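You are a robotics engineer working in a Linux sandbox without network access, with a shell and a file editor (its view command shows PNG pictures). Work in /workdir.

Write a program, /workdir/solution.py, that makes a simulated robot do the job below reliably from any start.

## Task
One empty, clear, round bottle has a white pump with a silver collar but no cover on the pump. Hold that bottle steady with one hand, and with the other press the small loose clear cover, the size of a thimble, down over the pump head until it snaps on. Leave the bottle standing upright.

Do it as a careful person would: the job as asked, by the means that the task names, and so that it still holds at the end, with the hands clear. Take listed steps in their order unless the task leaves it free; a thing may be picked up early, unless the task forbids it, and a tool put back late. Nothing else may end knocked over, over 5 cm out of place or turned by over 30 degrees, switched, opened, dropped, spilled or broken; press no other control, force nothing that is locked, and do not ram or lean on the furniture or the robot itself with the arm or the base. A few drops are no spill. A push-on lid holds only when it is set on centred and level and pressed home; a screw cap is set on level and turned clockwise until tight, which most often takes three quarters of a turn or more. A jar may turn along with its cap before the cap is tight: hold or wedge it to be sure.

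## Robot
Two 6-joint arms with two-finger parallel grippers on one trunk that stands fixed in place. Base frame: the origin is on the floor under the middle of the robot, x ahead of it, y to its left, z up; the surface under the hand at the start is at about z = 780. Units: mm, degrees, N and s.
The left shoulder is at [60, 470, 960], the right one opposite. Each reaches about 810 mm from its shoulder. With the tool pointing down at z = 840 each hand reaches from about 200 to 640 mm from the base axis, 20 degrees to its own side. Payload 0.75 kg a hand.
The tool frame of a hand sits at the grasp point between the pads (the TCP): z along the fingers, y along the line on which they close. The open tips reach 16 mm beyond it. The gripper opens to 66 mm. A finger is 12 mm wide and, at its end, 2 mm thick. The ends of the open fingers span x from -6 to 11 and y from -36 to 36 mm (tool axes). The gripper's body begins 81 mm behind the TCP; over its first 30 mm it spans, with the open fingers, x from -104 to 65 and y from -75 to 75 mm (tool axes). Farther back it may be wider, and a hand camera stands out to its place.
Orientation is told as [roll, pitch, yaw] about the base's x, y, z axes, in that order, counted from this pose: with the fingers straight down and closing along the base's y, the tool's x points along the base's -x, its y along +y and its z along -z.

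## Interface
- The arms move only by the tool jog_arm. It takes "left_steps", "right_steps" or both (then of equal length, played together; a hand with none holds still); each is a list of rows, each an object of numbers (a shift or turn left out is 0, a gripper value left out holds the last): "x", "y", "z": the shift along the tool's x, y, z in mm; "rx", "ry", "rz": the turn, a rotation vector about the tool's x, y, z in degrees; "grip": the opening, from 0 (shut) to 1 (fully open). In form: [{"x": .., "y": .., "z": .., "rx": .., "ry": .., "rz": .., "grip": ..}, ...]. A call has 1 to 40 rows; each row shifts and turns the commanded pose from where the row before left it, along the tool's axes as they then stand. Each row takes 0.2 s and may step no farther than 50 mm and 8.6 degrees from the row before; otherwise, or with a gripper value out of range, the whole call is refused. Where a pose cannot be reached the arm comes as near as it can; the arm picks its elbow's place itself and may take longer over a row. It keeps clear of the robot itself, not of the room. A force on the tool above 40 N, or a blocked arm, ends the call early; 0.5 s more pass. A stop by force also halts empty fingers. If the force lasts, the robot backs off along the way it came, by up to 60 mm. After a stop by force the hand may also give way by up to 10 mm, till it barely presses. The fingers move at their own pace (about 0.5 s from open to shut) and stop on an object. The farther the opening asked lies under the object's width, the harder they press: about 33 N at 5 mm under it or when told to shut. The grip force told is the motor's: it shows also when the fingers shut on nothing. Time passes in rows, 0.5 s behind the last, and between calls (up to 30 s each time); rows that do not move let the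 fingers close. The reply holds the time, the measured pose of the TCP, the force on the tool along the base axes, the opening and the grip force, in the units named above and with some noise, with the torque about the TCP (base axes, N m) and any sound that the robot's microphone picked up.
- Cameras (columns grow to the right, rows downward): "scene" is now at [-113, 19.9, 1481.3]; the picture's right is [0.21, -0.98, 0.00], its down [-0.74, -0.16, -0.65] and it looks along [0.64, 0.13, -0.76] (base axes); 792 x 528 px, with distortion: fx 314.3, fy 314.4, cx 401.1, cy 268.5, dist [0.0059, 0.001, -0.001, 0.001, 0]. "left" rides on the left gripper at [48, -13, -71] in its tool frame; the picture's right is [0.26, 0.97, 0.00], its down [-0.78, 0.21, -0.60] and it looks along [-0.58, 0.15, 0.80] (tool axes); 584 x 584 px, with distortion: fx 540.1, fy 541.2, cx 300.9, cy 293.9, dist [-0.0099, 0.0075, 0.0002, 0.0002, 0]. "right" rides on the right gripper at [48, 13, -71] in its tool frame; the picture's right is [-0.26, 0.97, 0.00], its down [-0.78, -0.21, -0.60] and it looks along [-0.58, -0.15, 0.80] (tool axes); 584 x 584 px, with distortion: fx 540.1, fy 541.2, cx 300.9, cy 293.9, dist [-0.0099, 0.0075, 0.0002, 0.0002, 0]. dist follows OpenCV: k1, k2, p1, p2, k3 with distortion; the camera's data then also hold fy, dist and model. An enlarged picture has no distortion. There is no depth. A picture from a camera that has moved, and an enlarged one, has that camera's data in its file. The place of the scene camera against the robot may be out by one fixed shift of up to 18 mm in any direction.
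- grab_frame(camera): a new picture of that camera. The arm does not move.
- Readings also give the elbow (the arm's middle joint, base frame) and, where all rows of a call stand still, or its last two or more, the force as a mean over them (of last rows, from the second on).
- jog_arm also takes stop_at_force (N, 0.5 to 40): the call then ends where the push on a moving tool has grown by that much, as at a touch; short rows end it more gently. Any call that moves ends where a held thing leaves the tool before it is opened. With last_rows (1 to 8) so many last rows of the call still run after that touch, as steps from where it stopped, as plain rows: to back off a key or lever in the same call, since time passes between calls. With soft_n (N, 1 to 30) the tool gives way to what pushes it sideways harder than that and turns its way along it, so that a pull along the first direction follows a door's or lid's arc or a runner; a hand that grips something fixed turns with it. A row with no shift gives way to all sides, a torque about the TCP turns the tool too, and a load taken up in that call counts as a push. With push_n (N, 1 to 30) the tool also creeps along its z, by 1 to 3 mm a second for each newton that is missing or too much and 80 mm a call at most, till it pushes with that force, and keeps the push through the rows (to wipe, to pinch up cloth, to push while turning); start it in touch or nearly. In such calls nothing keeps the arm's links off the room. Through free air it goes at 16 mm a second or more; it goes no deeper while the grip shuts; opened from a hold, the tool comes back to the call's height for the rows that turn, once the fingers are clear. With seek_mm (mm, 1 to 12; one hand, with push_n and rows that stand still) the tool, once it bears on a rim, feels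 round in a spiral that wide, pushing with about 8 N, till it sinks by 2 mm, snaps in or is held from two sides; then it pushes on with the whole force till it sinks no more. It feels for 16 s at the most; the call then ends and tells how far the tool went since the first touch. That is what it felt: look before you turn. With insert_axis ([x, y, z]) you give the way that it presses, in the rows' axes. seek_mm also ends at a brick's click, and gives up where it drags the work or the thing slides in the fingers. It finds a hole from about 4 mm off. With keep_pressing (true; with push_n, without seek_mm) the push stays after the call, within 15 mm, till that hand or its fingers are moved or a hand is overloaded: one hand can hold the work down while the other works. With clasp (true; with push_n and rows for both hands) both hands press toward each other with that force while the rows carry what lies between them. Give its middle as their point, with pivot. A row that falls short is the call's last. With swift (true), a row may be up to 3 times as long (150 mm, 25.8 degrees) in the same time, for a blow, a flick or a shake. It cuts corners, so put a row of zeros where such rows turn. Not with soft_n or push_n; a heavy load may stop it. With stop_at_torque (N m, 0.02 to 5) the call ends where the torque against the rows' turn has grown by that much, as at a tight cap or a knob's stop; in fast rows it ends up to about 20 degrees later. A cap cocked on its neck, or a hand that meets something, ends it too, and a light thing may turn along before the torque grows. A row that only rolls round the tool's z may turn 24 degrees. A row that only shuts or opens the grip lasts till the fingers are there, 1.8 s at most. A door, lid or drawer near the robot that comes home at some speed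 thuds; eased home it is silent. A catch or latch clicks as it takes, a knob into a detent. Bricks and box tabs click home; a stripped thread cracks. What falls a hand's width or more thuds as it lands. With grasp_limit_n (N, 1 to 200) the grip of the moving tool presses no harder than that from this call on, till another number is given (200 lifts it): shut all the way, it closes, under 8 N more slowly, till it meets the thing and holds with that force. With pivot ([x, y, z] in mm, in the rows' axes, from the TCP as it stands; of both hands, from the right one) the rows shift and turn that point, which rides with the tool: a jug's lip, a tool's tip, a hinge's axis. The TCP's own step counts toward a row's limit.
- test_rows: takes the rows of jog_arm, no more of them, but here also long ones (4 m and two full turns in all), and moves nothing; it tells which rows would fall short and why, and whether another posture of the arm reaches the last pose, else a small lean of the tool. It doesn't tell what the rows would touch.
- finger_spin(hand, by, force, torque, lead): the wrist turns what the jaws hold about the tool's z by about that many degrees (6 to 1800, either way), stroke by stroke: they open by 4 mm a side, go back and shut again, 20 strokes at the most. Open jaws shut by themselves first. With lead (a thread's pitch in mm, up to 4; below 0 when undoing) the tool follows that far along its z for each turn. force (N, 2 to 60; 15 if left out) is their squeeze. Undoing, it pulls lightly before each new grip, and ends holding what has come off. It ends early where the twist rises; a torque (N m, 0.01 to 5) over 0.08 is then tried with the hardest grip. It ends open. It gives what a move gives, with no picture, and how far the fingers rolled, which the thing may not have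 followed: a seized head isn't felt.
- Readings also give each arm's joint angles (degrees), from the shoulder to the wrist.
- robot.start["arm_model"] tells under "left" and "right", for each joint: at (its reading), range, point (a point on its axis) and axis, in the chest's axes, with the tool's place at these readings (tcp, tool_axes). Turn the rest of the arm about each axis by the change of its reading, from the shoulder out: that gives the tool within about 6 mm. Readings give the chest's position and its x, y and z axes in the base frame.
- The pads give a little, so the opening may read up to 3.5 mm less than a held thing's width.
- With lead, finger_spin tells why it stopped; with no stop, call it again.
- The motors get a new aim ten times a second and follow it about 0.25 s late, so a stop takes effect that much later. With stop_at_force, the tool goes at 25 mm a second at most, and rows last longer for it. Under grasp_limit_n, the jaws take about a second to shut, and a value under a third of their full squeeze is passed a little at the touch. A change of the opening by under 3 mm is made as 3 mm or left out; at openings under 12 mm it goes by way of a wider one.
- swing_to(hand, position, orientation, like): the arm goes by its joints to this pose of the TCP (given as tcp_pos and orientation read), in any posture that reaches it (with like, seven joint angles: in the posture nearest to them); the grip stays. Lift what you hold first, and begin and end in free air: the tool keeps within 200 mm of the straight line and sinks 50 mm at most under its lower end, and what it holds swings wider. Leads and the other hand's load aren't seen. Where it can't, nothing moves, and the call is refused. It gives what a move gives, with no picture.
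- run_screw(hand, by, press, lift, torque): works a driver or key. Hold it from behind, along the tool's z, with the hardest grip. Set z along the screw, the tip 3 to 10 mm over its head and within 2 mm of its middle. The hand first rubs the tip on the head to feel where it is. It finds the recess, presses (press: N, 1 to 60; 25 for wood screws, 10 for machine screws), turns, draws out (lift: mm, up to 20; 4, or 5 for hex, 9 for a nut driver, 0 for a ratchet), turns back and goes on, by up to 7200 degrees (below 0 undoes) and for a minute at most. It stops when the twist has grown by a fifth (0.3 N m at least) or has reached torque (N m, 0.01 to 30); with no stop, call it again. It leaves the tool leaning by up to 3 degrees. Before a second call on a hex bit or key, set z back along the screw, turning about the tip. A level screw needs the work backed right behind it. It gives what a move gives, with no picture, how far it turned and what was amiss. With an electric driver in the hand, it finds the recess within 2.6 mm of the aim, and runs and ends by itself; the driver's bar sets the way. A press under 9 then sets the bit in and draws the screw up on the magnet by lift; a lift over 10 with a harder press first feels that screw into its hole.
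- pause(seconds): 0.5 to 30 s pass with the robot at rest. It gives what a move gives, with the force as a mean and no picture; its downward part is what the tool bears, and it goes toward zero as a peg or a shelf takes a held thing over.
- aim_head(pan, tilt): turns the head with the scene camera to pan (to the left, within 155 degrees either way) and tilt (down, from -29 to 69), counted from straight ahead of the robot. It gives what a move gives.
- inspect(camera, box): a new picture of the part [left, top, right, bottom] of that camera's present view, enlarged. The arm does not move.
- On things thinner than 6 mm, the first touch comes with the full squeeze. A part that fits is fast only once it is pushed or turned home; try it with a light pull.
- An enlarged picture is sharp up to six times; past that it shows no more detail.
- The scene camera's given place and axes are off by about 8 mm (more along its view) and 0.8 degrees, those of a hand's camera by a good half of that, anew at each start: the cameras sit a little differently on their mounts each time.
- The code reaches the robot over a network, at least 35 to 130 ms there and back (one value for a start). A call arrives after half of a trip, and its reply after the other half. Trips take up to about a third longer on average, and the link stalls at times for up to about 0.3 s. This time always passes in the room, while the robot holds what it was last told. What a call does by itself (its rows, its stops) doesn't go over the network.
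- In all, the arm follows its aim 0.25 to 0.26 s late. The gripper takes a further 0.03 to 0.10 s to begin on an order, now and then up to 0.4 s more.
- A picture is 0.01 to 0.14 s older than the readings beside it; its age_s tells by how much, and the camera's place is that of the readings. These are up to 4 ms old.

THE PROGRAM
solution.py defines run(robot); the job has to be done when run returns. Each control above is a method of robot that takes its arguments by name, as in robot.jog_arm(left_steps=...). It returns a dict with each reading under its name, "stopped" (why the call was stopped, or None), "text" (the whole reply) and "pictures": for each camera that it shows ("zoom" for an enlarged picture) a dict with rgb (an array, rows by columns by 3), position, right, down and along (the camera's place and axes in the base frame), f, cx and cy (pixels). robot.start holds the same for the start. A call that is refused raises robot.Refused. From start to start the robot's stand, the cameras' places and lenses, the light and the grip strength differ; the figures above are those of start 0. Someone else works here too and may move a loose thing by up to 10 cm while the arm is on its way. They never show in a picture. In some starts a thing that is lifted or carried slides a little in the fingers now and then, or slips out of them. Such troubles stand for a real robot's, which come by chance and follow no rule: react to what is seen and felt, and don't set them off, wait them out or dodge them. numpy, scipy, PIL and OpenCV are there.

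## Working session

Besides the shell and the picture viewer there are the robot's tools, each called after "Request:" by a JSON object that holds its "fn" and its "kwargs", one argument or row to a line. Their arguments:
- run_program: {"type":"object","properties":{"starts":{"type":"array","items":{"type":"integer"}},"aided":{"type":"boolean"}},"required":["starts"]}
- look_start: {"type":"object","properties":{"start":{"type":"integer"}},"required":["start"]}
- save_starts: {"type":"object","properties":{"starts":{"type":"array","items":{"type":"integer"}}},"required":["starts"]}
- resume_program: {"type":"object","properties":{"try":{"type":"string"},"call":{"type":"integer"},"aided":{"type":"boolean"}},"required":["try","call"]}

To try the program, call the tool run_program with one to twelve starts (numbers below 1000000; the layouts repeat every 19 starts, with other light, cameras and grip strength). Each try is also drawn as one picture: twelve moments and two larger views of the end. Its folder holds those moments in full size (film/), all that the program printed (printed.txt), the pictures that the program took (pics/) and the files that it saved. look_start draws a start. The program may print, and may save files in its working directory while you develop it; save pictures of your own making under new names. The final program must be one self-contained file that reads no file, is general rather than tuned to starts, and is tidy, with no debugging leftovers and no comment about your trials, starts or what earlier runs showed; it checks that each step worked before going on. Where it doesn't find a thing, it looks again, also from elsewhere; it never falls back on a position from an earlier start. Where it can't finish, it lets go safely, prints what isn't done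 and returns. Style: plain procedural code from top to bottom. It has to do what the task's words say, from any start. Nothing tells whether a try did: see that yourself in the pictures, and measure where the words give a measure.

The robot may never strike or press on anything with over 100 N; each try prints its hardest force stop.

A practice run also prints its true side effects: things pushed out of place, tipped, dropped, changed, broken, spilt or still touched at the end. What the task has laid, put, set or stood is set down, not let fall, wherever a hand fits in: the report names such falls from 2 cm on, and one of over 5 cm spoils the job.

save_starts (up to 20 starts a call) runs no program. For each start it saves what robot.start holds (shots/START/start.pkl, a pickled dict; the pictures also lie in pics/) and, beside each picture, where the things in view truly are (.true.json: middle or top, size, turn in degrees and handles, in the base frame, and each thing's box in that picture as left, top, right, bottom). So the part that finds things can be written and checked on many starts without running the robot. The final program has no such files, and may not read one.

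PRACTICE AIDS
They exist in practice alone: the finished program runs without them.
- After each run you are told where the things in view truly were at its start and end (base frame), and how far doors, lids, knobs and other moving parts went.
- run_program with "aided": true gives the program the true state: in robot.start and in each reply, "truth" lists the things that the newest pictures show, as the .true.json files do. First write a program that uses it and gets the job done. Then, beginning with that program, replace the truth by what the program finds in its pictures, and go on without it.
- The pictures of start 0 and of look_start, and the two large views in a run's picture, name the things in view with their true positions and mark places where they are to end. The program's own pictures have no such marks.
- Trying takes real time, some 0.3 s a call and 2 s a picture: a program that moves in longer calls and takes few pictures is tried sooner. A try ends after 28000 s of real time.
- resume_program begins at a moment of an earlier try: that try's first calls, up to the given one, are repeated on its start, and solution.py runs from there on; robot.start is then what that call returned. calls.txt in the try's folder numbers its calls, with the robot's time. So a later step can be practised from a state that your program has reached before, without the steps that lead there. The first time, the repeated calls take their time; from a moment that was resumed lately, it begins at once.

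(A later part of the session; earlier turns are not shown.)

View /tmp/sc0.png

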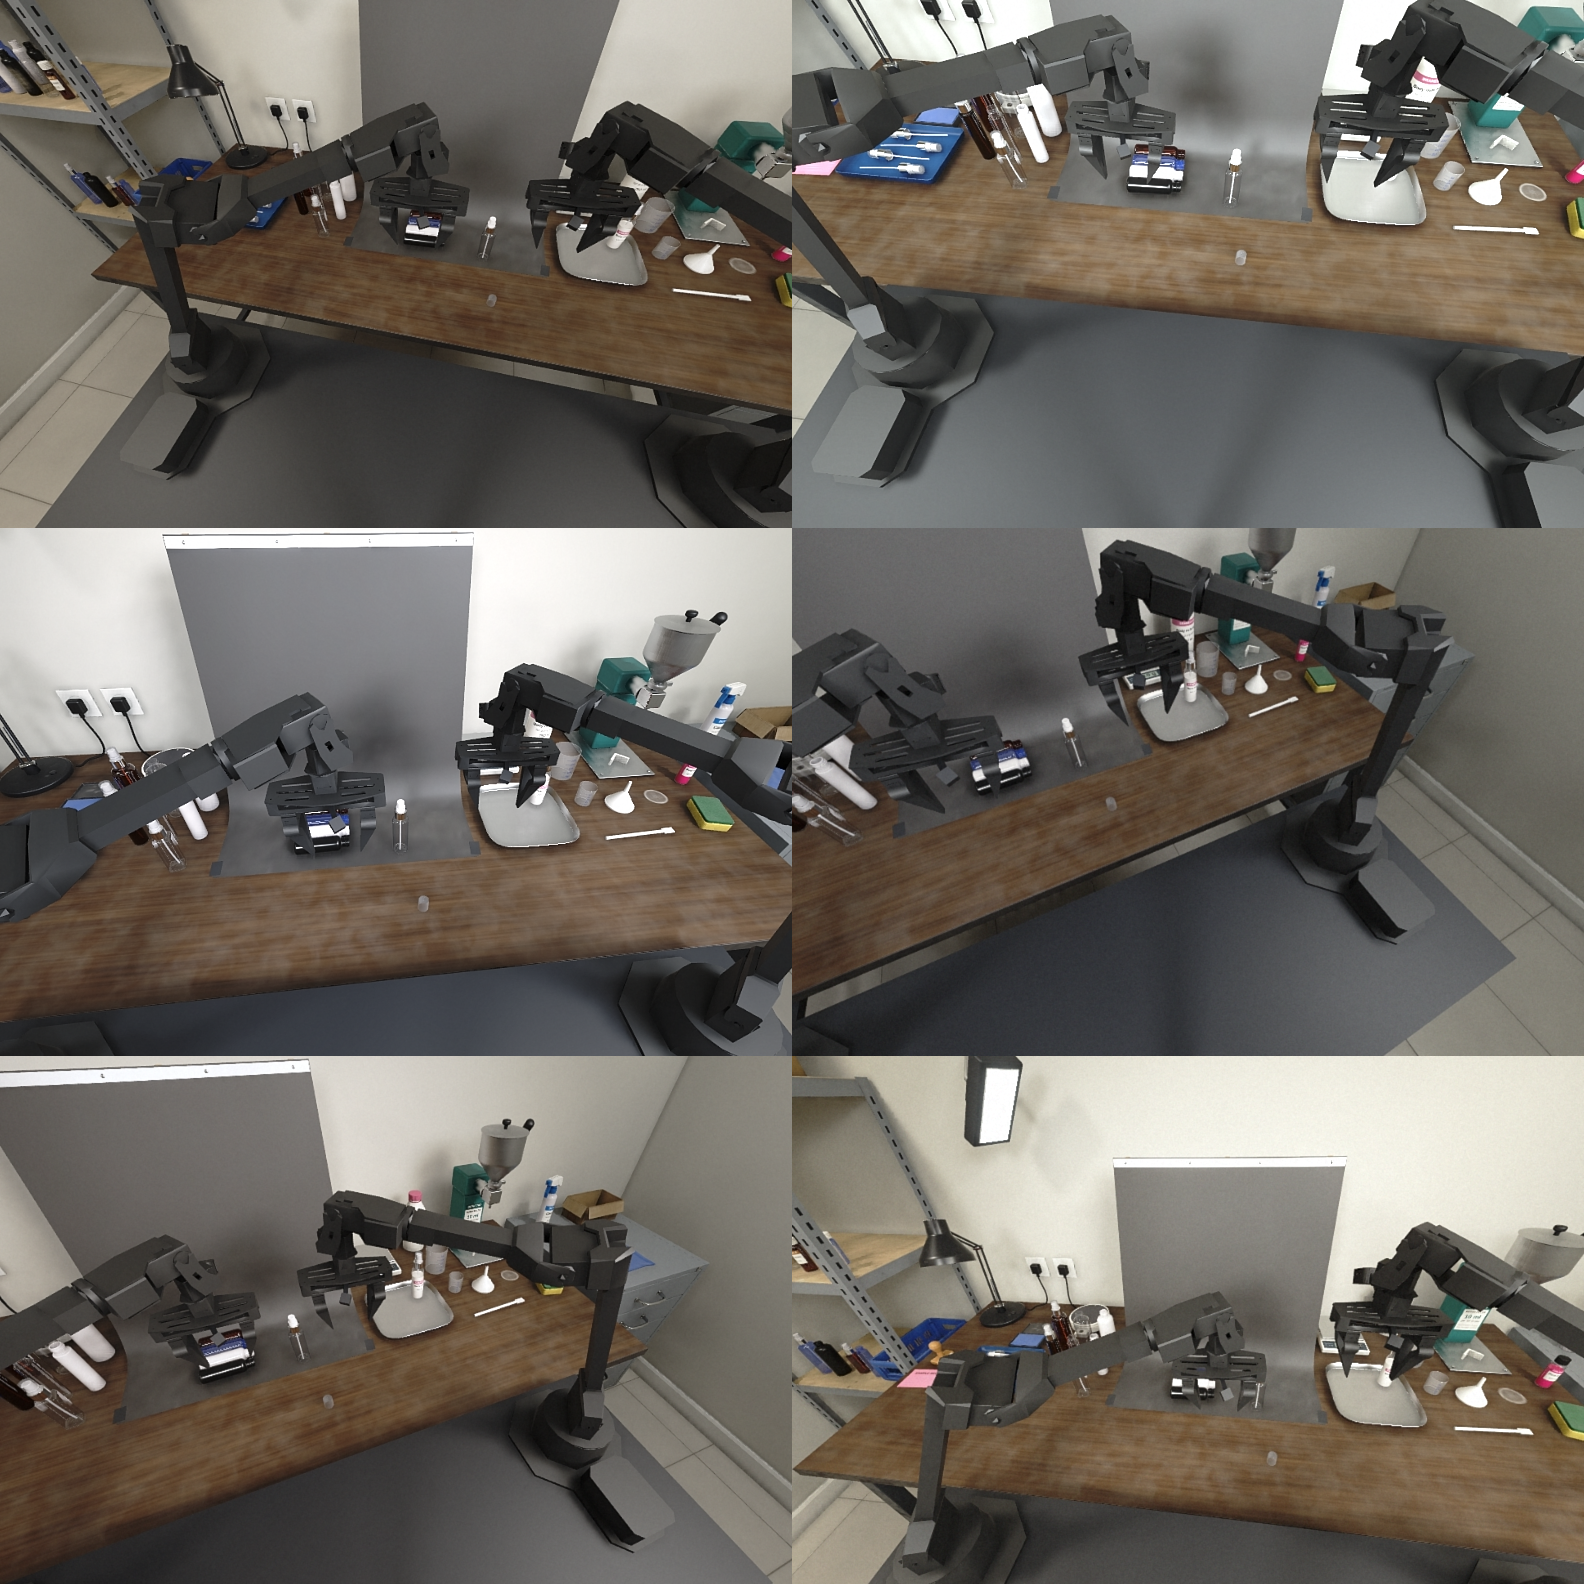

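```bash
mkdir -p /workdir/dev && cd /workdir && cat > dev/base.py <<'EOF'
import pickle
import numpy as np
import cv2
from scipy.spatial.transform import Rotation as Rot

DOWN = np.diag([-1.0, 1.0, -1.0])
LOG = []

def pose(r, hand):
    return np.array(r[hand + "_tcp_pos"], float), Rot.from_euler("xyz", r[hand + "_orientation"], degrees=True).as_matrix() @ DOWN

def frame(heading, dip, flip=False):
    """Tool axes: fingers point along heading (deg), dip below level."""
    h, d = np.radians(heading), np.radians(dip)
    z = np.array([np.cos(h) * np.cos(d), np.sin(h) * np.cos(d), -np.sin(d)])
    y = np.array([-np.sin(h), np.cos(h), 0.0])
    if flip:
        y = -y
    return np.column_stack([np.cross(y, z), y, z])

def rows_between(p0, R0, p1, R1, mm=30.0, deg=7.0, n=None):
    rv = Rot.from_matrix(R0.T @ R1).as_rotvec()
    if n is None:
        n = int(max(1, np.ceil(np.linalg.norm(p1 - p0) / mm), np.ceil(np.degrees(np.linalg.norm(rv)) / deg)))
    rows = []
    for k in range(n):
        Rk = R0 @ Rot.from_rotvec(rv * k / n).as_matrix()
        d = Rk.T @ (p1 - p0) / n
        w = np.degrees(rv) / n
        rows.append(dict(zip(["x", "y", "z", "rx", "ry", "rz"], map(float, np.r_[d, w]))))
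    return rows

def show(tag, r):
    out = [tag, "t=%.1f" % r["t"]]
    for h in ("left", "right"):
        out.append("%s %s %s F%s gap %s gf %s" % (h[0], r[h + "_tcp_pos"], r[h + "_orientation"], r[h + "_force"], r[h + "_finger_gap"], r[h + "_grasp_force"]))
    print(" | ".join(out), "stopped=", r["stopped"], list(r.get("pictures", {})))

def thing(r, name, near):
    c = [t for t in r["truth"] if t["name"] == name]
    return min(c, key=lambda t: np.linalg.norm(np.array(t["centre"][:2]) - near))
EOF
cat > dev/e1.py <<'EOF'

def run(robot):
    r = robot.start
    print(type(r["truth"]), r["truth"])
    cap = np.array(thing(r, "overcap", [360, -80])["centre"])
    bot = np.array(thing(r, "treatment pump", [520, -50])["centre"])
    cmd = {h: pose(r, h) for h in ("left", "right")}
    def go(h, p, R, **k):
        rows = rows_between(*cmd[h], p, R)
        t = robot.test_rows(**{h + "_steps": rows})
        print("TEST", t["text"][:400])
        r = robot.jog_arm(**{h + "_steps": rows}, **k)
        cmd[h] = (p, R)
        pm, Rm = pose(r, h)
        show("go", r)
        print("   err", (pm - p).round(1), np.degrees(Rot.from_matrix(Rm @ R.T).as_rotvec()).round(2), r[h + "_joint angles"])
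        return r
    r = robot.aim_head(pan=-5, tilt=45)
    print(r["text"]); print(r.keys())
    r = robot.grab_frame(camera="scene")
    print(r["text"]); print(r.keys())
    R = frame(42, 40)
    r = go("right", np.array([bot[0], bot[1], 965.0]), R)
    print(r["text"])
    r = robot.grab_frame(camera="right")
    r = robot.inspect(camera="right", box=[150, 0, 450, 300])
    print(r["text"]); print({k: v for k, v in r["pictures"]["zoom"].items() if k != "rgb"}, r["pictures"]["zoom"]["rgb"].shape)
    R = frame(42, 20)
    r = go("right", np.array([bot[0], bot[1], 955.0]), R)
    r = robot.grab_frame(camera="right")
    r = go("right", np.array([bot[0] - 25, bot[1] - 25, 925.0]), R)
    r = robot.grab_frame(camera="right")
    r = go("right", np.array([bot[0] - 60, bot[1] - 60, 945.0]), R)
    r = go("right", np.array([cap[0], cap[1], 900.0]), frame(50, 50))
    r = robot.grab_frame(camera="right")
    r = go("right", np.array([cap[0], cap[1], 830.0]), frame(50, 50))
    r = robot.grab_frame(camera="right")
    r = go("right", np.array([cap[0], cap[1] - 100, 1000.0]), frame(50, 50))
    r = go("left", np.array([bot[0] - 80, bot[1] + 55, 930.0]), frame(-35, 15))
    r = robot.grab_frame(camera="left")
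    r = go("left", np.array([bot[0] - 40, bot[1] + 28, 885.0]), frame(-35, 15))
    r = robot.grab_frame(camera="left")
    r = robot.grab_frame(camera="scene")
    p = r["pictures"]["scene"]
    d = np.array([bot[0], bot[1], 880]) - p["position"]
    u = p["cx"] + p["f"] * d @ p["right"] / (d @ p["along"]); v = p["cy"] + p["f"] * d @ p["down"] / (d @ p["along"])
    r = robot.inspect(camera="scene", box=[int(u - 66), int(v - 44), int(u + 66), int(v + 44)])
    print(r["text"]); print({k: v for k, v in r["pictures"]["zoom"].items() if k != "rgb"}, r["pictures"]["zoom"]["rgb"].shape)
    r = robot.inspect(camera="scene", box=[int(u - 30), int(v - 40), int(u + 30), int(v + 40)])
    print(r["text"]); print({k: v for k, v in r["pictures"]["zoom"].items() if k != "rgb"}, r["pictures"]["zoom"]["rgb"].shape)
EOF
cat dev/base.py dev/e1.py > solution.py
```

```text
(no output)
```

Request:
{"fn": "run_program", "kwargs": {
  "starts": [0],
  "aided": true
}}

```text
start 0: the program ran to its end; ended at 20 s after 31 calls; force stops 0; side effects: none; picture: runs/002_start0/film.png
truly, at the start (base frame, mm): round bottle middle [550.0, -70.0, 843.0], turned -90.0 degrees; treatment pump middle [550.0, -70.0, 853.0], turned -90.0 degrees; clear round bottle pump head middle [550.0, -70.0, 925.0], slid to -0.0 (shut 0.0, open 5.0); overcap middle [390.0, -100.0, 794.0], turned -90.0 degrees; round bottle middle [567.0, 111.0, 799.0], turned 2.0 degrees; round bottle middle [605.0, 111.0, 799.0], turned 2.0 degrees
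truly, at the end (base frame, mm): round bottle middle [550.0, -70.0, 843.0], turned -90.0 degrees; treatment pump middle [550.0, -70.0, 853.0], turned -90.0 degrees; clear round bottle pump head middle [550.0, -70.0, 925.0], slid to -0.0 (shut 0.0, open 5.0); overcap middle [390.0, -100.0, 794.0], turned -90.0 degrees; round bottle middle [567.0, 111.0, 799.0], turned 2.0 degrees; round bottle middle [605.0, 111.0, 799.0], turned 2.0 degrees; round bottle middle [643.0, 112.0, 799.0], turned 1.0 degrees; round bottle middle [680.0, 114.0, 799.0], turned -179.0 degrees; drip tray middle [625.0, -395.0, 791.0], turned -90.0 degrees
truly, parts that move: clear round bottle pump head slides from 0 (shut) to 5 (open) mm: -0 at the start, -0 to -0 on the way, -0 at the end; clear lotion sample bottle pump head slides from 0 (shut) to 5 (open) mm: -0 at the start, -0 to -0 on the way, -0 at the end
 66.0 gf 0.1 | r [490.5, -128.3, 950.6] [0.3, -59.6, 41.6] F[10.5, 12.1, -5.7] gap 66.0 gf 0.1 stopped= None []
   err [0.5 1.7 5.6] [-6.84  7.84 -0.13] [36.8, 15.7, 0.0, 111.4, 146.1, 7.9, -148.8]
TEST right hand would fall short: row 1, 2, 3, 4, 5 (row 1: the arm can't take that pose from this posture; short by 7.0 mm and 2.0 degrees; another posture of the arm reaches the last pose)
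go | t=10.2 | l [277.9, 84.3, 1095.2] [0.5, 0.3, -0.1] F[-0.6, 0.6, -1.6] gap 66.0 gf 0.1 | r [476.6, -126.1, 947.7] [0.9, -56.5, 42.0] F[12.0, 9.8, -7.4] gap 66.0 gf 0.1 stopped= None []
   err [ 86.6 -26.1  47.7] [ 12.29 -11.04  -7.27] [38.0, 14.4, 0.0, 111.9, 122.7, 5.0, -125.1]
TEST every row is in reach
go | t=11.9 | l [277.8, 84.3, 1095.2] [0.5, 0.3, -0.1] F[0.1, 2.5, -1.8] gap 66.0 gf 0.1 | r [489.4, -115.0, 894.2] [0.1, -57.1, 42.8] F[-11.0, -9.7, 2.6] gap 66.0 gf 0.0 stopped= None []
   err [ 99.4 -15.   64.2] [ 12.44 -11.75  -7.07] [38.2, 23.5, 0.0, 110.6, 160.2, 11.8, -163.2]
TEST every row is in reach
go | t=14.3 | l [277.8, 84.2, 1095.2] [0.5, 0.3, -0.1] F[-1.2, 2.1, -0.5] gap 66.0 gf 0.0 | r [446.4, -240.7, 1024.6] [0.9, -56.7, 42.3] F[12.7, 7.5, -2.2] gap 66.0 gf 0.1 stopped= None []
   err [ 56.4 -40.7  24.6] [ 12.47 -11.14  -6.97] [23.4, -7.7, 0.0, 123.5, 61.7, 18.8, -71.1]
TEST every row is in reach
go | t=17.5 | l [467.3, -15.0, 932.0] [-1.1, -74.4, -34.0] F[-8.4, 11.1, 5.8] gap 66.0 gf 0.1 | r [445.7, -242.1, 1024.2] [0.7, -56.5, 42.5] F[10.4, 7.4, -3.4] gap 66.0 gf 0.0 stopped= None []
   err [-2.7  0.   2. ] [ 0.1   0.66 -0.06] [56.3, 34.0, 0.0, 95.1, -135.8, 29.9, 146.1]
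TEST every row is in reach
go | t=19.0 | l [508.1, -41.9, 889.3] [-1.5, -74.9, -33.5] F[-11.5, 11.6, 5.2] gap 66.0 gf 0.0 | r [445.6, -242.2, 1024.1] [0.8, -56.5, 42.5] F[8.7, 6.2, -3.4] gap 66.0 gf 0.1 stopped= None []
   err [-1.9  0.1  4.3] [-0.27  0.3   0.05] [54.1, 46.1, 0.0, 81.5, -138.1, 28.1, 147.2]
5.96 times; it has an f, cx and cy of its own
{'position': array([-106. ,   -9. , 1488.8]), 'right': array([-0.0885, -0.9961,  0.    ]), 'down': array([-0.705 ,  0.0626, -0.7064]), 'along': array([ 0.7036, -0.0625, -0.7078]), 'f': 1872.1, 'cx': 390.8, 'cy': 341.9, 'age_s': 0.047} (524, 792, 3)
6.55 times; it has an f, cx and cy of its own
{'position': array([-106. ,   -9. , 1488.8]), 'right': array([-0.0885, -0.9961,  0.    ]), 'down': array([-0.705 ,  0.0626, -0.7064]), 'along': array([ 0.7036, -0.0625, -0.7078]), 'f': 2059.2, 'cx': 390.0, 'cy': 349.9, 'age_s': 0.04} (524, 792, 3)
```

```bash
cd /workdir && ls -R runs/002_start0 | head -80; cat runs/002_start0/printed.txt; cat runs/002_start0/calls.txt | cut -c1-200
```

```text
runs/002_start0:
calls.txt
film
film.png
pics
printed.txt
solution.py

runs/002_start0/film:
00_0s.png
01_1s.png
02_1s.png
03_7s.png
04_7s.png
05_12s.png
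06_12s.png
07_18s.png
08_18s.png
09_19s.png
10_19s.png
11_20s.png

runs/002_start0/pics:
000_left.json
000_left.png
000_right.json
000_right.png
000_scene.json
000_scene.png
002_scene.json
002_scene.png
005_right.json
005_right.png
006_zoom.json
006_zoom.png
009_right.json
009_right.png
013_right.json
013_right.png
018_right.json
018_right.png
022_right.json
022_right.png
028_left.json
028_left.png
031_left.json
031_left.png
032_scene.json
032_scene.png
033_zoom.json
033_zoom.png
034_zoom.json
034_zoom.png
<class 'list'> [{'name': 'round bottle', 'centre': [550.0, -70.0, 843.0], 'size': [38.0, 38.0, 125.0], 'yaw': -90.0, 'tilt': 0, 'foot_top_z': [780.0, 905.0]}, {'name': 'treatment pump', 'centre': [550.0, -70.0, 853.0], 'size': [27.0, 27.0, 132.0], 'yaw': -90.0, 'tilt': 0, 'foot_top_z': [787.0, 919.0]}, {'name': 'clear round bottle pump head', 'centre': [550.0, -70.0, 925.0], 'handles': [[550.0, -70.0, 933.0]], 'moves': 'slides', 'axis': [0.0, 0.0, -1.0], 'now': -0.0, 'shut_open': [0.0, 5.0]}, {'name': 'overcap', 'centre': [390.0, -100.0, 794.0], 'size': [22.0, 22.0, 27.0], 'yaw': -90.0, 'tilt': 0, 'foot_top_z': [780.0, 807.0]}, {'name': 'round bottle', 'centre': [567.0, 111.0, 799.0], 'size': [38.0, 38.0, 125.0], 'yaw': 2.0, 'tilt': 90, 'foot_top_z': [777.0, 821.0]}, {'name': 'round bottle', 'centre': [605.0, 111.0, 799.0], 'size': [38.0, 38.0, 125.0], 'yaw': 2.0, 'tilt': 90, 'foot_top_z': [777.0, 821.0]}]
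t: 1.3
left_tcp_pos: [277.5, 84.4, 1094.2]
left_orientation: [0.5, 0.4, -0.1]
left_force: [-5.2, 10.6, -9.0]
left_moment: [-0.47, -0.15, -0.02]
left_finger_gap: 66.0
left_grasp_force: 0.1
left_joint angles: [60.5, 18.8, 0.0, 57.8, 0.1, 104.0, 60.4]
left_elbow: [135.0, 336.9, 1225.2]
right_tcp_pos: [316.8, -158.3, 1096.7]
right_orientation: [-0.4, 0.3, 0.0]
right_force: [-1.7, -1.6, -0.8]
right_moment: [-0.09, -0.04, 0.03]
right_finger_gap: 66.0
right_grasp_force: 0.1
right_joint angles: [50.5, 9.9, 0.0, 70.3, 0.0, 100.4, 50.5]
right_elbow: [129.9, -385.0, 1245.1]
chest position: [-0.1, 0.1, 960.0]
chest axes: [[1.0, 0.0, 0.0], [0.0, 1.0, 0.0], [0.0, 0.0, 1.0]]
head pan, tilt: [-5.1, 45.1]
dict_keys(['stopped', 'text', 't', 'left_tcp_pos', 'left_orientation', 'left_force', 'left_moment', 'left_finger_gap', 'left_grasp_force', 'left_joint angles', 'left_elbow', 'right_tcp_pos', 'right_orientation', 'right_force', 'right_moment', 'right_finger_gap', 'right_grasp_force', 'right_joint angles', 'right_elbow', 'chest position', 'chest axes', 'head pan, tilt', 'truth', 'pictures'])
taken
dict_keys(['stopped', 'text', 'taken', 'truth', 'pictures'])
TEST every row is in reach
go | t=4.4 | l [277.9, 84.3, 1095.0] [0.5, 0.3, -0.1] F[-4.4, 8.6, -5.9] gap 66.0 gf 0.0 | r [545.7, -71.7, 966.4] [-0.1, -49.3, 42.3] F[-13.5, -10.7, 1.0] gap 66.0 gf 0.1 stopped= None []
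   err [-4.3 -1.7  1.4] [-0.52  0.48  0.22] [38.5, 28.2, 0.0, 81.2, 7.6, 21.6, -9.6]
t: 4.4
left_tcp_pos: [277.9, 84.3, 1095.0]
left_orientation: [0.5, 0.3, -0.1]
left_force: [-4.4, 8.6, -5.9]
left_moment: [-0.34, -0.12, -0.01]
left_finger_gap: 66.0
left_grasp_force: 0.0
left_joint angles: [60.5, 18.8, 0.0, 57.7, 0.1, 104.0, 60.4]
left_elbow: [135.0, 336.9, 1225.2]
right_tcp_pos: [545.7, -71.7, 966.4]
right_orientation: [-0.1, -49.3, 42.3]
right_force: [-13.5, -10.7, 1.0]
right_moment: [-0.29, 0.29, 0.04]
right_finger_gap: 66.0
right_grasp_force: 0.1
right_joint angles: [38.5, 28.2, 0.0, 81.2, 7.6, 21.6, -9.6]
right_elbow: [212.1, -349.0, 1196.1]
right joints allow a turn about the tool's z of: [180.0, -160.0]
chest position: [-0.1, 0.1, 960.0]
chest axes: [[1.0, 0.0, 0.0], [0.0, 1.0, 0.0], [0.0, 0.0, 1.0]]
head pan, tilt: [-5.1, 45.1]
1.94 times; it has an f, cx and cy of its own
{'position': array([ 473.7, -118. ,  975.8]), 'right': array([-0.5269,  0.8271,  0.1959]), 'down': array([ 0.1766, -0.1188,  0.977 ]), 'along': array([ 0.8314,  0.5494, -0.0835]), 'f': 1048.3, 'cx': 293.7, 'cy': 571.5, 'age_s': 0.037} (584, 584, 3)
TEST right hand would fall short: row 3 (row 3: the arm can't take that pose from this posture; short by 3.0 mm and 6.0 degrees; another posture of the arm reaches the last pose)
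go | t=6.3 | l [277.9, 84.3, 1095.2] [0.5, 0.3, -0.1] F[-3.3, 7.2, -5.2] gap 66.0 gf 0.0 | r [548.8, -67.3, 956.6] [0.1, -60.4, 42.4] F[7.1, 3.8, -2.9] gap 66.0 gf 0.1 stopped= None []
   err [-1.2  2.7  1.6] [-6.42  7.14  0.49] [38.4, 28.4, 0.0, 89.5, 62.3, 4.0, -64.2]
TEST every row is in reach
go | t=7.8 | l [277.9, 84.3, 1095.3] [0.5, 0.3, -0.1] F[-2.4, 5.0, -3.9] gap 66.0 gf 0.0 | r [521.6, -95.8, 920.0] [-1.9, -59.1, 44.5] F[11.1, 10.6, -8.4] gap 66.0 gf 0.0 stopped= None []
   err [-3.4 -0.8 -5. ] [-8.06  7.38  0.77] [37.7, 25.8, 0.0, 101.4, 147.4, 7.4, -151.1]
TEST every row is in reach
go | t=9.2 | l [277.9, 84.3, 1095.3] [0.5, 0.3, -0.1] F[-0.1, 3.2, -2.7] gap 66.0 gf 0.1 | r [490.5, -128.3, 950.6] [0.3, -59.6, 41.6] F[10.5, 12.1, -5.7] gap 66.0 gf 0.1 stopped= None []
   err [0.5 1.7 5.6] [-6.84  7.84 -0.13] [36.8, 15.7, 0.0, 111.4, 146.1, 7.9, -148.8]
TEST right hand would fall short: row 1, 2, 3, 4, 5 (row 1: the arm can't take that pose from this posture; short by 7.0 mm and 2.0 degrees; another posture of the arm reaches the last pose)
go | t=10.2 | l [277.9, 84.3, 1095.2] [0.5, 0.3, -0.1] F[-0.6, 0.6, -1.6] gap 66.0 gf 0.1 | r [476.6, -126.1, 947.7] [0.9, -56.5, 42.0] F[12.0, 9.8, -7.4] gap 66.0 gf 0.1 stopped= None []
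   err [ 86.6 -26.1  47.7] [ 12.29 -11.04  -7.27] [38.0, 14.4, 0.0, 111.9, 122.7, 5.0, -125.1]
TEST every row is in reach
go | t=11.9 | l [277.8, 84.3, 1095.2] [0.5, 0.3, -0.1] F[0.1, 2.5, -1.8] gap 66.0 gf 0.1 | r [489.4, -115.0, 894.2] [0.1, -57.1, 42.8] F[-11.0, -9.7, 2.6] gap 66.0 gf 0.0 stopped= None []
   err [ 99.4 -15.   64.2] [ 12.44 -11.75  -7.07] [38.2, 23.5, 0.0, 110.6, 160.2, 11.8, -163.2]
TEST every row is in reach
go | t=14.3 | l [277.8, 84.2, 1095.2] [0.5, 0.3, -0.1] F[-1.2, 2.1, -0.5] gap 66.0 gf 0.0 | r [446.4, -240.7, 1024.6] [0.9, -56.7, 42.3] F[12.7, 7.5, -2.2] gap 66.0 gf 0.1 stopped= None []
   err [ 56.4 -40.7  24.6] [ 12.47 -11.14  -6.97] [23.4, -7.7, 0.0, 123.5, 61.7, 18.8, -71.1]
TEST every row is in reach
go | t=17.5 | l [467.3, -15.0, 932.0] [-1.1, -74.4, -34.0] F[-8.4, 11.1, 5.8] gap 66.0 gf 0.1 | r [445.7, -242.1, 1024.2] [0.7, -56.5, 42.5] F[10.4, 7.4, -3.4] gap 66.0 gf 0.0 stopped= None []
   err [-2.7  0.   2. ] [ 0.1   0.66 -0.06] [56.3, 34.0, 0.0, 95.1, -135.8, 29.9, 146.1]
TEST every row is in reach
go | t=19.0 | l [508.1, -41.9, 889.3] [-1.5, -74.9, -33.5] F[-11.5, 11.6, 5.2] gap 66.0 gf 0.0 | r [445.6, -242.2, 1024.1] [0.8, -56.5, 42.5] F[8.7, 6.2, -3.4] gap 66.0 gf 0.1 stopped= None []
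   err [-1.9  0.1  4.3] [-0.27  0.3   0.05] [54.1, 46.1, 0.0, 81.5, -138.1, 28.1, 147.2]
5.96 times; it has an f, cx and cy of its own
{'position': array([-106. ,   -9. , 1488.8]), 'right': array([-0.0885, -0.9961,  0.    ]), 'down': array([-0.705 ,  0.0626, -0.7064]), 'along': array([ 0.7036, -0.0625, -0.7078]), 'f': 1872.1, 'cx': 390.8, 'cy': 341.9, 'age_s': 0.047} (524, 792, 3)
6.55 times; it has an f, cx and cy of its own
{'position': array([-106. ,   -9. , 1488.8]), 'right': array([-0.0885, -0.9961,  0.    ]), 'down': array([-0.705 ,  0.0626, -0.7064]), 'along': array([ 0.7036, -0.0625, -0.7078]), 'f': 2059.2, 'cx': 390.0, 'cy': 349.9, 'age_s': 0.04} (524, 792, 3)
1 1.3 s aim_head
2 1.5 s grab_frame
3 1.6 s test_rows
4 4.4 s jog_arm
5 4.6 s grab_frame
6 4.7 s inspect
7 4.8 s test_rows
8 6.3 s jog_arm
9 6.4 s grab_frame
10 6.5 s test_rows
11 7.8 s jog_arm
12 8.0 s grab_frame
13 8.1 s test_rows
14 9.2 s jog_arm
15 9.3 s test_rows
16 10.2 s jog_arm
17 10.3 s grab_frame
18 10.5 s test_rows
19 11.9 s jog_arm
20 12.1 s grab_frame
21 12.2 s test_rows
22 14.3 s jog_arm
23 14.4 s test_rows
24 17.5 s jog_arm
25 17.6 s grab_frame
26 17.8 s test_rows
27 19.0 s jog_arm
28 19.1 s grab_frame
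29 19.3 s grab_frame
30 19.4 s inspect
31 19.6 s inspect
```

View /workdir/runs/002_start0/film.png

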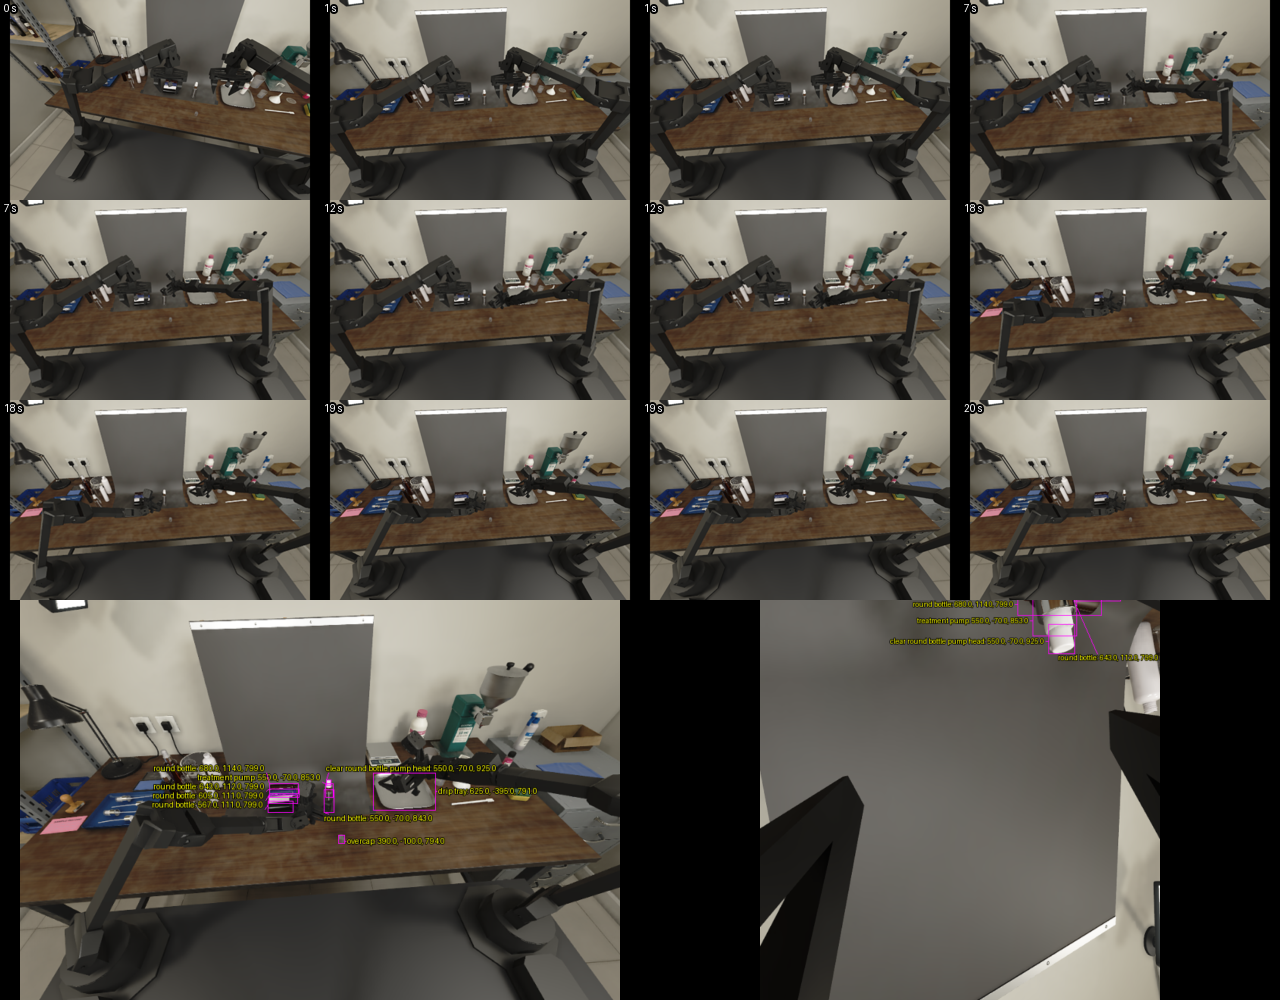

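```bash
cd /workdir && cat > dev/mont.py <<'EOF'
import sys
from PIL import Image, ImageDraw
def mont(paths, out, cols=3, size=None):
    ims=[Image.open(p).convert('RGB') for p in paths]
    if size: ims=[im.resize((size, int(im.height*size/im.width)), Image.LANCZOS) for im in ims]
    w=max(i.width for i in ims); h=max(i.height for i in ims)
    W=Image.new('RGB',(w*cols,h*((len(ims)+cols-1)//cols)))
    for k,(im,p) in enumerate(zip(ims,paths)):
        ImageDraw.Draw(im).text((3,3),'/'.join(p.split('/')[-3:]).replace('/pics',''),fill=(255,255,0))
        W.paste(im,((k%cols)*w,(k//cols)*h))
    W.save(out)
if __name__=='__main__':
    mont(sys.argv[4:], sys.argv[1], int(sys.argv[2]), int(sys.argv[3]) or None)
EOF
P=runs/002_start0/pics; python3 dev/mont.py /tmp/m.png 3 0 $P/005_right.png $P/006_zoom.png $P/009_right.png $P/013_right.png $P/028_left.png $P/031_left.png; python3 dev/mont.py /tmp/m2.png 2 0 $P/032_scene.png $P/033_zoom.png
```

```text
(no output)
```

View /tmp/m.png

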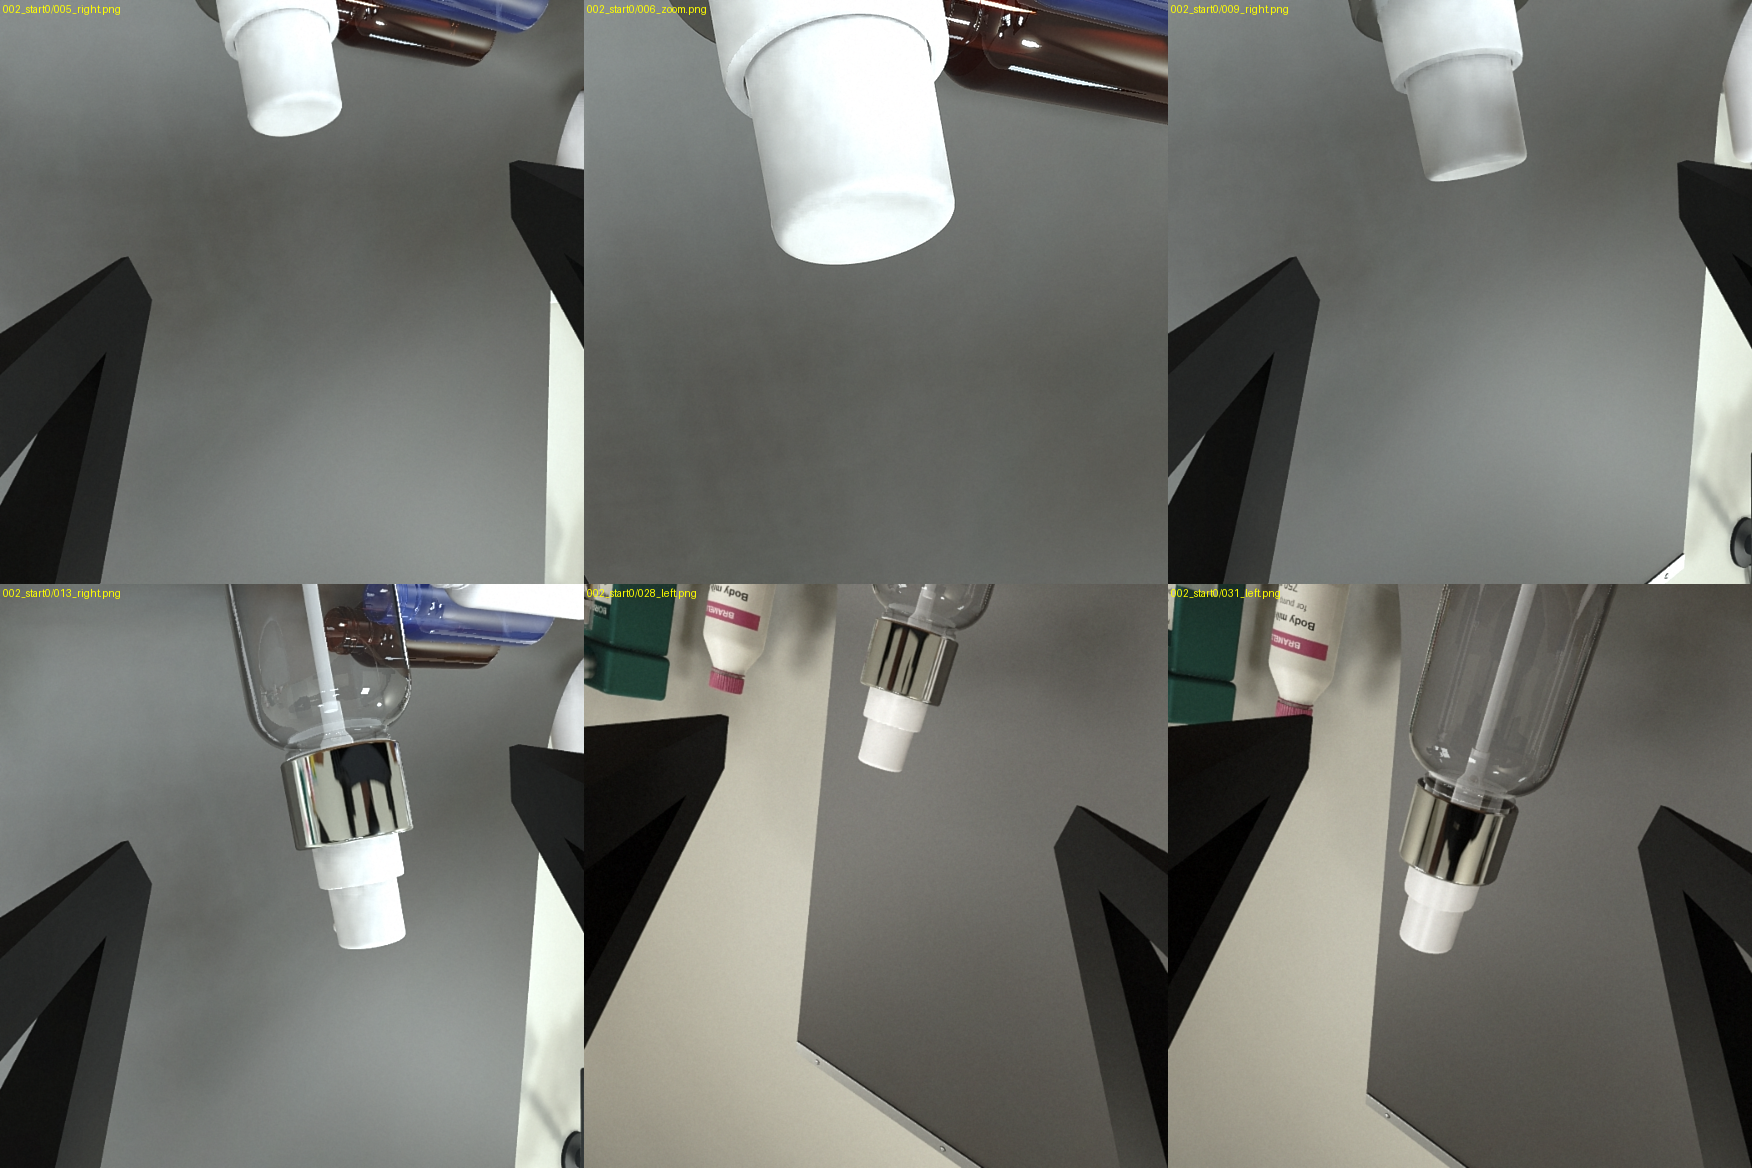

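View /tmp/m2.png

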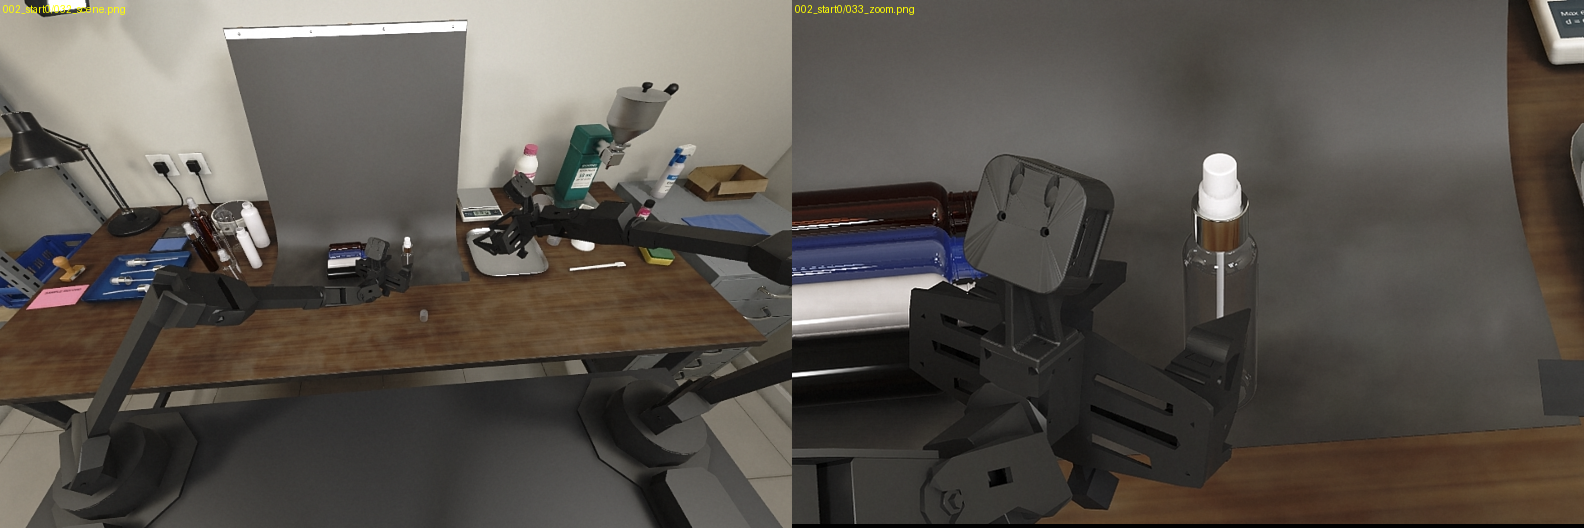

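```bash
cd /workdir && cat > dev/kin.py <<'EOF'

def forward(model, q):
    """TCP pose for joint angles q, and the Jacobian (mm, rad)."""
    R, t = np.eye(3), np.zeros(3)
    axes, points = [], []
    for a, p, q0, qi in zip(model["axis"], model["point"], model["at"], q):
        a, p = np.array(a, float), np.array(p, float)
        axes.append(R @ a)
        points.append(R @ p + t)
        Ri = Rot.from_rotvec(a * np.radians(qi - q0)).as_matrix()
        R, t = R @ Ri, R @ (p - Ri @ p) + t
    tcp = R @ np.array(model["tcp"]) + t
    J = np.array([np.r_[np.cross(a, tcp - p), 200 * a] for a, p in zip(axes, points)]).T
    return tcp + [0, 0, 960.0], R @ np.array(model["tool_axes"]).T, J

def inverse(model, p, R, q):
    q = np.array(q, float)
    lo, hi = np.array(model["range"]).T
    for _ in range(100):
        pq, Rq, J = forward(model, q)
        e = np.r_[p - pq, 200 * Rot.from_matrix(R @ Rq.T).as_rotvec()]
        if np.linalg.norm(e) < 0.2:
            return q
        dq = np.degrees(J.T @ np.linalg.solve(J @ J.T + 25 * np.eye(6), e))
        q = np.clip(q + dq / max(1, np.abs(dq).max() / 15), lo, hi)
    return None
EOF
cat dev/base.py dev/kin.py > /tmp/t.py; cat >> /tmp/t.py <<'EOF'
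s=pickle.load(open('shots/0/start.pkl','rb'))
M=s['arm_model']
print(forward(M['right'],[38.5, 28.2, 0.0, 81.2, 7.6, 21.6, -9.6])[0], [545.7, -71.7, 966.4])
print(forward(M['left'],[54.1, 46.1, 0.0, 81.5, -138.1, 28.1, 147.2])[0], [508.1, -41.9, 889.3])
np.set_printoptions(precision=0,suppress=True)
def path(h,p,R):
    m=M[h]; q=np.array(m['at']); p0,R0,_=forward(m,q); rv=Rot.from_matrix(R0.T@R).as_rotvec(); mn=999
    for s in np.linspace(0,1,25)[1:]:
        q=inverse(m,p0+(np.array(p)-p0)*s,R0@Rot.from_rotvec(rv*s).as_matrix(),q)
        if q is None: return None
        mn=min(mn,abs(q[5]))
    return q,round(mn)
for d in (45,55):
  for hd in (0,20,40,90):
    print('dip',d,'hd',hd,[path('right',(x,y,800),frame(hd,d)) for x,y in [(390,-100),(340,-50),(340,-100)]])
for d in (45,55):
  for hd in (30,45):
    print('dip',d,'hd',hd,[path('right',(x,y,930),frame(hd,d)) for x,y in [(550,-70),(500,-20),(500,-70)]])
for d in (0,15,30,45):
  for hd in (-25,-35,-45,-60):
    print('L dip',d,'hd',hd,[path('left',(x,y,865),frame(hd,d)) for x,y in [(550,-70),(500,-20),(500,-70)]])
EOF
python3 /tmp/t.py
```

```text
[545.63125372 -71.24648383 966.23874832] [545.7, -71.7, 966.4]
[508.15760531 -41.90365456 890.21403508] [508.1, -41.9, 889.3]
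dip 45 hd 0 [(array([ 63.,  35.,   0., 105., -71.,  42., 120.]), 41), (array([ 72.,  39.,   0.,  97., -64.,  48., 118.]), 48), (array([ 69.,  33.,   0., 110., -71.,  45., 126.]), 44)]
dip 45 hd 20 [(array([ 58.,  31.,   0., 114., -96.,  26., 126.]), 25), (array([ 68.,  33.,   0., 109., -83.,  32., 120.]), 32), (array([ 65.,  28.,   0., 120., -95.,  30., 132.]), 29)]
dip 45 hd 40 [(array([  52.,   29.,    0.,  119., -146.,   14.,  155.]), 10), (array([  62.,   30.,    0.,  116., -118.,   18.,  135.]), 16), (array([  58.,   26.,    0.,  126., -138.,   19.,  153.]), 13)]
dip 45 hd 90 [(array([  35.,   34.,    0.,  108.,   78.,   36., -121.]), 29), (array([  45.,   33.,    0.,  110.,   86.,   30., -121.]), 24), (array([  39.,   29.,    0.,  118.,   89.,   33., -130.]), 25)]
dip 55 hd 0 [(array([ 60.,  34.,   0., 101., -53.,  38., 101.]), 38), (array([ 68.,  37.,   0.,  95., -49.,  45., 103.]), 45), (array([ 66.,  31.,   0., 107., -54.,  40., 108.]), 40)]
dip 55 hd 20 [(array([ 56.,  30.,   0., 109., -61.,  23.,  90.]), 23), (array([ 66.,  32.,   0., 104., -56.,  30.,  92.]), 30), (array([ 62.,  27.,   0., 115., -66.,  25., 101.]), 25)]
dip 55 hd 40 [(array([ 51.,  28.,   0., 113., -53.,   8.,  62.]), 8), (array([ 61.,  30.,   0., 110., -58.,  14.,  74.]), 14), (array([ 57.,  25.,   0., 120., -80.,  10.,  94.]), 10)]
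dip 55 hd 90 [(array([ 38.,  32.,   0., 104.,  56.,  33., -97.]), 32), (array([ 47.,  32.,   0., 105.,  57.,  27., -91.]), 27), (array([  42.,   28.,    0.,  114.,   64.,   28., -103.]), 27)]
dip 45 hd 30 [(array([ 42.,  33.,   0.,  78., -19.,  26.,  26.]), 26), (array([ 50.,  33.,   0.,  78., -30.,  29.,  41.]), 29), (array([ 46.,  27.,   0.,  89., -30.,  23.,  39.]), 23)]
dip 45 hd 45 [(array([ 38.,  33.,   0.,  78.,  13.,  25., -17.]), 25), (array([46., 32.,  0., 80., -1., 23.,  2.]), 23), (array([ 41.,  26.,   0.,  90.,   8.,  19., -10.]), 19)]
dip 55 hd 30 [(array([ 41.,  37.,   0.,  67., -10.,  42.,  16.]), 42), (array([ 49.,  37.,   0.,  66., -16.,  44.,  27.]), 44), (array([ 45.,  30.,   0.,  80., -14.,  38.,  24.]), 38)]
dip 55 hd 45 [(array([ 38.,  37.,   0.,  67.,   6.,  42., -10.]), 42), (array([46., 36.,  0., 68., -1., 41.,  1.]), 41), (array([42., 29.,  0., 80.,  3., 36., -5.]), 36)]
L dip 0 hd -25 [(array([  56.,   66.,    0.,   57., -132.,   44.,  141.]), 36), (array([  57.,   54.,    0.,   83., -139.,   55.,  154.]), 37), (array([  60.,   61.,    0.,   68., -132.,   51.,  144.]), 39)]
L dip 0 hd -35 [(array([  53.,   63.,    0.,   63., -152.,   40.,  158.]), 27), (array([  54.,   52.,    0.,   88., -156.,   53.,  165.]), 28), (array([  57.,   58.,    0.,   74., -149.,   47.,  158.]), 30)]
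L dip 0 hd -45 [(array([  49.,   62.,    0.,   66., -174.,   38.,  175.]), 18), None, (array([  53.,   57.,    0.,   78., -168.,   45.,  172.]), 21)]
L dip 0 hd -60 [None, None, None]
L dip 15 hd -25 [(array([  55.,   61.,    0.,   57., -108.,   31.,  119.]), 31), (array([  57.,   48.,    0.,   84., -124.,   38.,  140.]), 32), (array([  60.,   55.,    0.,   69., -112.,   37.,  127.]), 35)]
L dip 15 hd -35 [(array([  52.,   58.,    0.,   63., -131.,   22.,  138.]), 21), (array([  53.,   46.,    0.,   88., -146.,   33.,  155.]), 23), (array([  57.,   52.,    0.,   75., -133.,   29.,  143.]), 25)]
L dip 15 hd -45 [(array([  49.,   56.,    0.,   66., -168.,   18.,  169.]), 11), (array([  49.,   45.,    0.,   90., -172.,   30.,  174.]), 14), (array([  53.,   51.,    0.,   78., -161.,   24.,  165.]), 15)]
L dip 15 hd -60 [(array([  43.,   57.,    0.,   64.,  133.,   22., -139.]), 3), (array([ 43.,  46.,   0.,  88., -31., -33.,  23.]), 2), (array([ 47.,  51.,   0.,  77., -29., -26.,  23.]), 3)]
L dip 30 hd -25 [(array([ 54.,  60.,   0.,  49., -61.,  29.,  73.]), 29), (array([ 56.,  45.,   0.,  79., -89.,  26., 106.]), 26), (array([ 59.,  53.,   0.,  63., -73.,  30.,  89.]), 30)]
L dip 30 hd -35 [(array([ 52.,  57.,   0.,  55., -57.,  17.,  65.]), 17), (array([  53.,   43.,    0.,   83., -105.,   16.,  115.]), 16), (array([ 56.,  50.,   0.,  68., -79.,  18.,  90.]), 18)]
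L dip 30 hd -45 [(array([ 49.,  55.,   0.,  58., -24.,   8.,  26.]), 8), (array([  49.,   42.,    0.,   85., -150.,    7.,  153.]), 6), (array([ 53.,  49.,   0.,  71., -85.,   7.,  89.]), 7)]
L dip 30 hd -60 [(array([ 44.,  56.,   0.,  55.,  57.,  17., -64.]), 16), (array([  44.,   43.,    0.,   83.,  108.,   15., -117.]), 9), (array([ 48.,  49.,   0.,  71.,  84.,  11., -90.]), 9)]
L dip 45 hd -25 [(array([ 53.,  69.,   0.,  22., -25.,  50.,  37.]), 50), (array([ 54.,  46.,   0.,  68., -41.,  32.,  57.]), 32), (array([ 57.,  56.,   0.,  48., -35.,  41.,  51.]), 41)]
L dip 45 hd -35 [(array([ 51.,  63.,   0.,  34., -17.,  40.,  25.]), 40), (array([ 52.,  44.,   0.,  71., -30.,  24.,  40.]), 24), (array([ 55.,  53.,   0.,  54., -26.,  33.,  37.]), 33)]
L dip 45 hd -45 [(array([48., 61.,  0., 38., -4., 36.,  6.]), 36), (array([49., 43.,  0., 73., -8., 19., 11.]), 19), (array([ 52.,  51.,   0.,  57., -11.,  27.,  15.]), 27)]
L dip 45 hd -60 [(array([ 45.,  63.,   0.,  34.,  17.,  40., -24.]), 39), (array([ 45.,  44.,   0.,  72.,  28.,  23., -37.]), 23), (array([ 49.,  52.,   0.,  56.,  17.,  29., -23.]), 29)]
```

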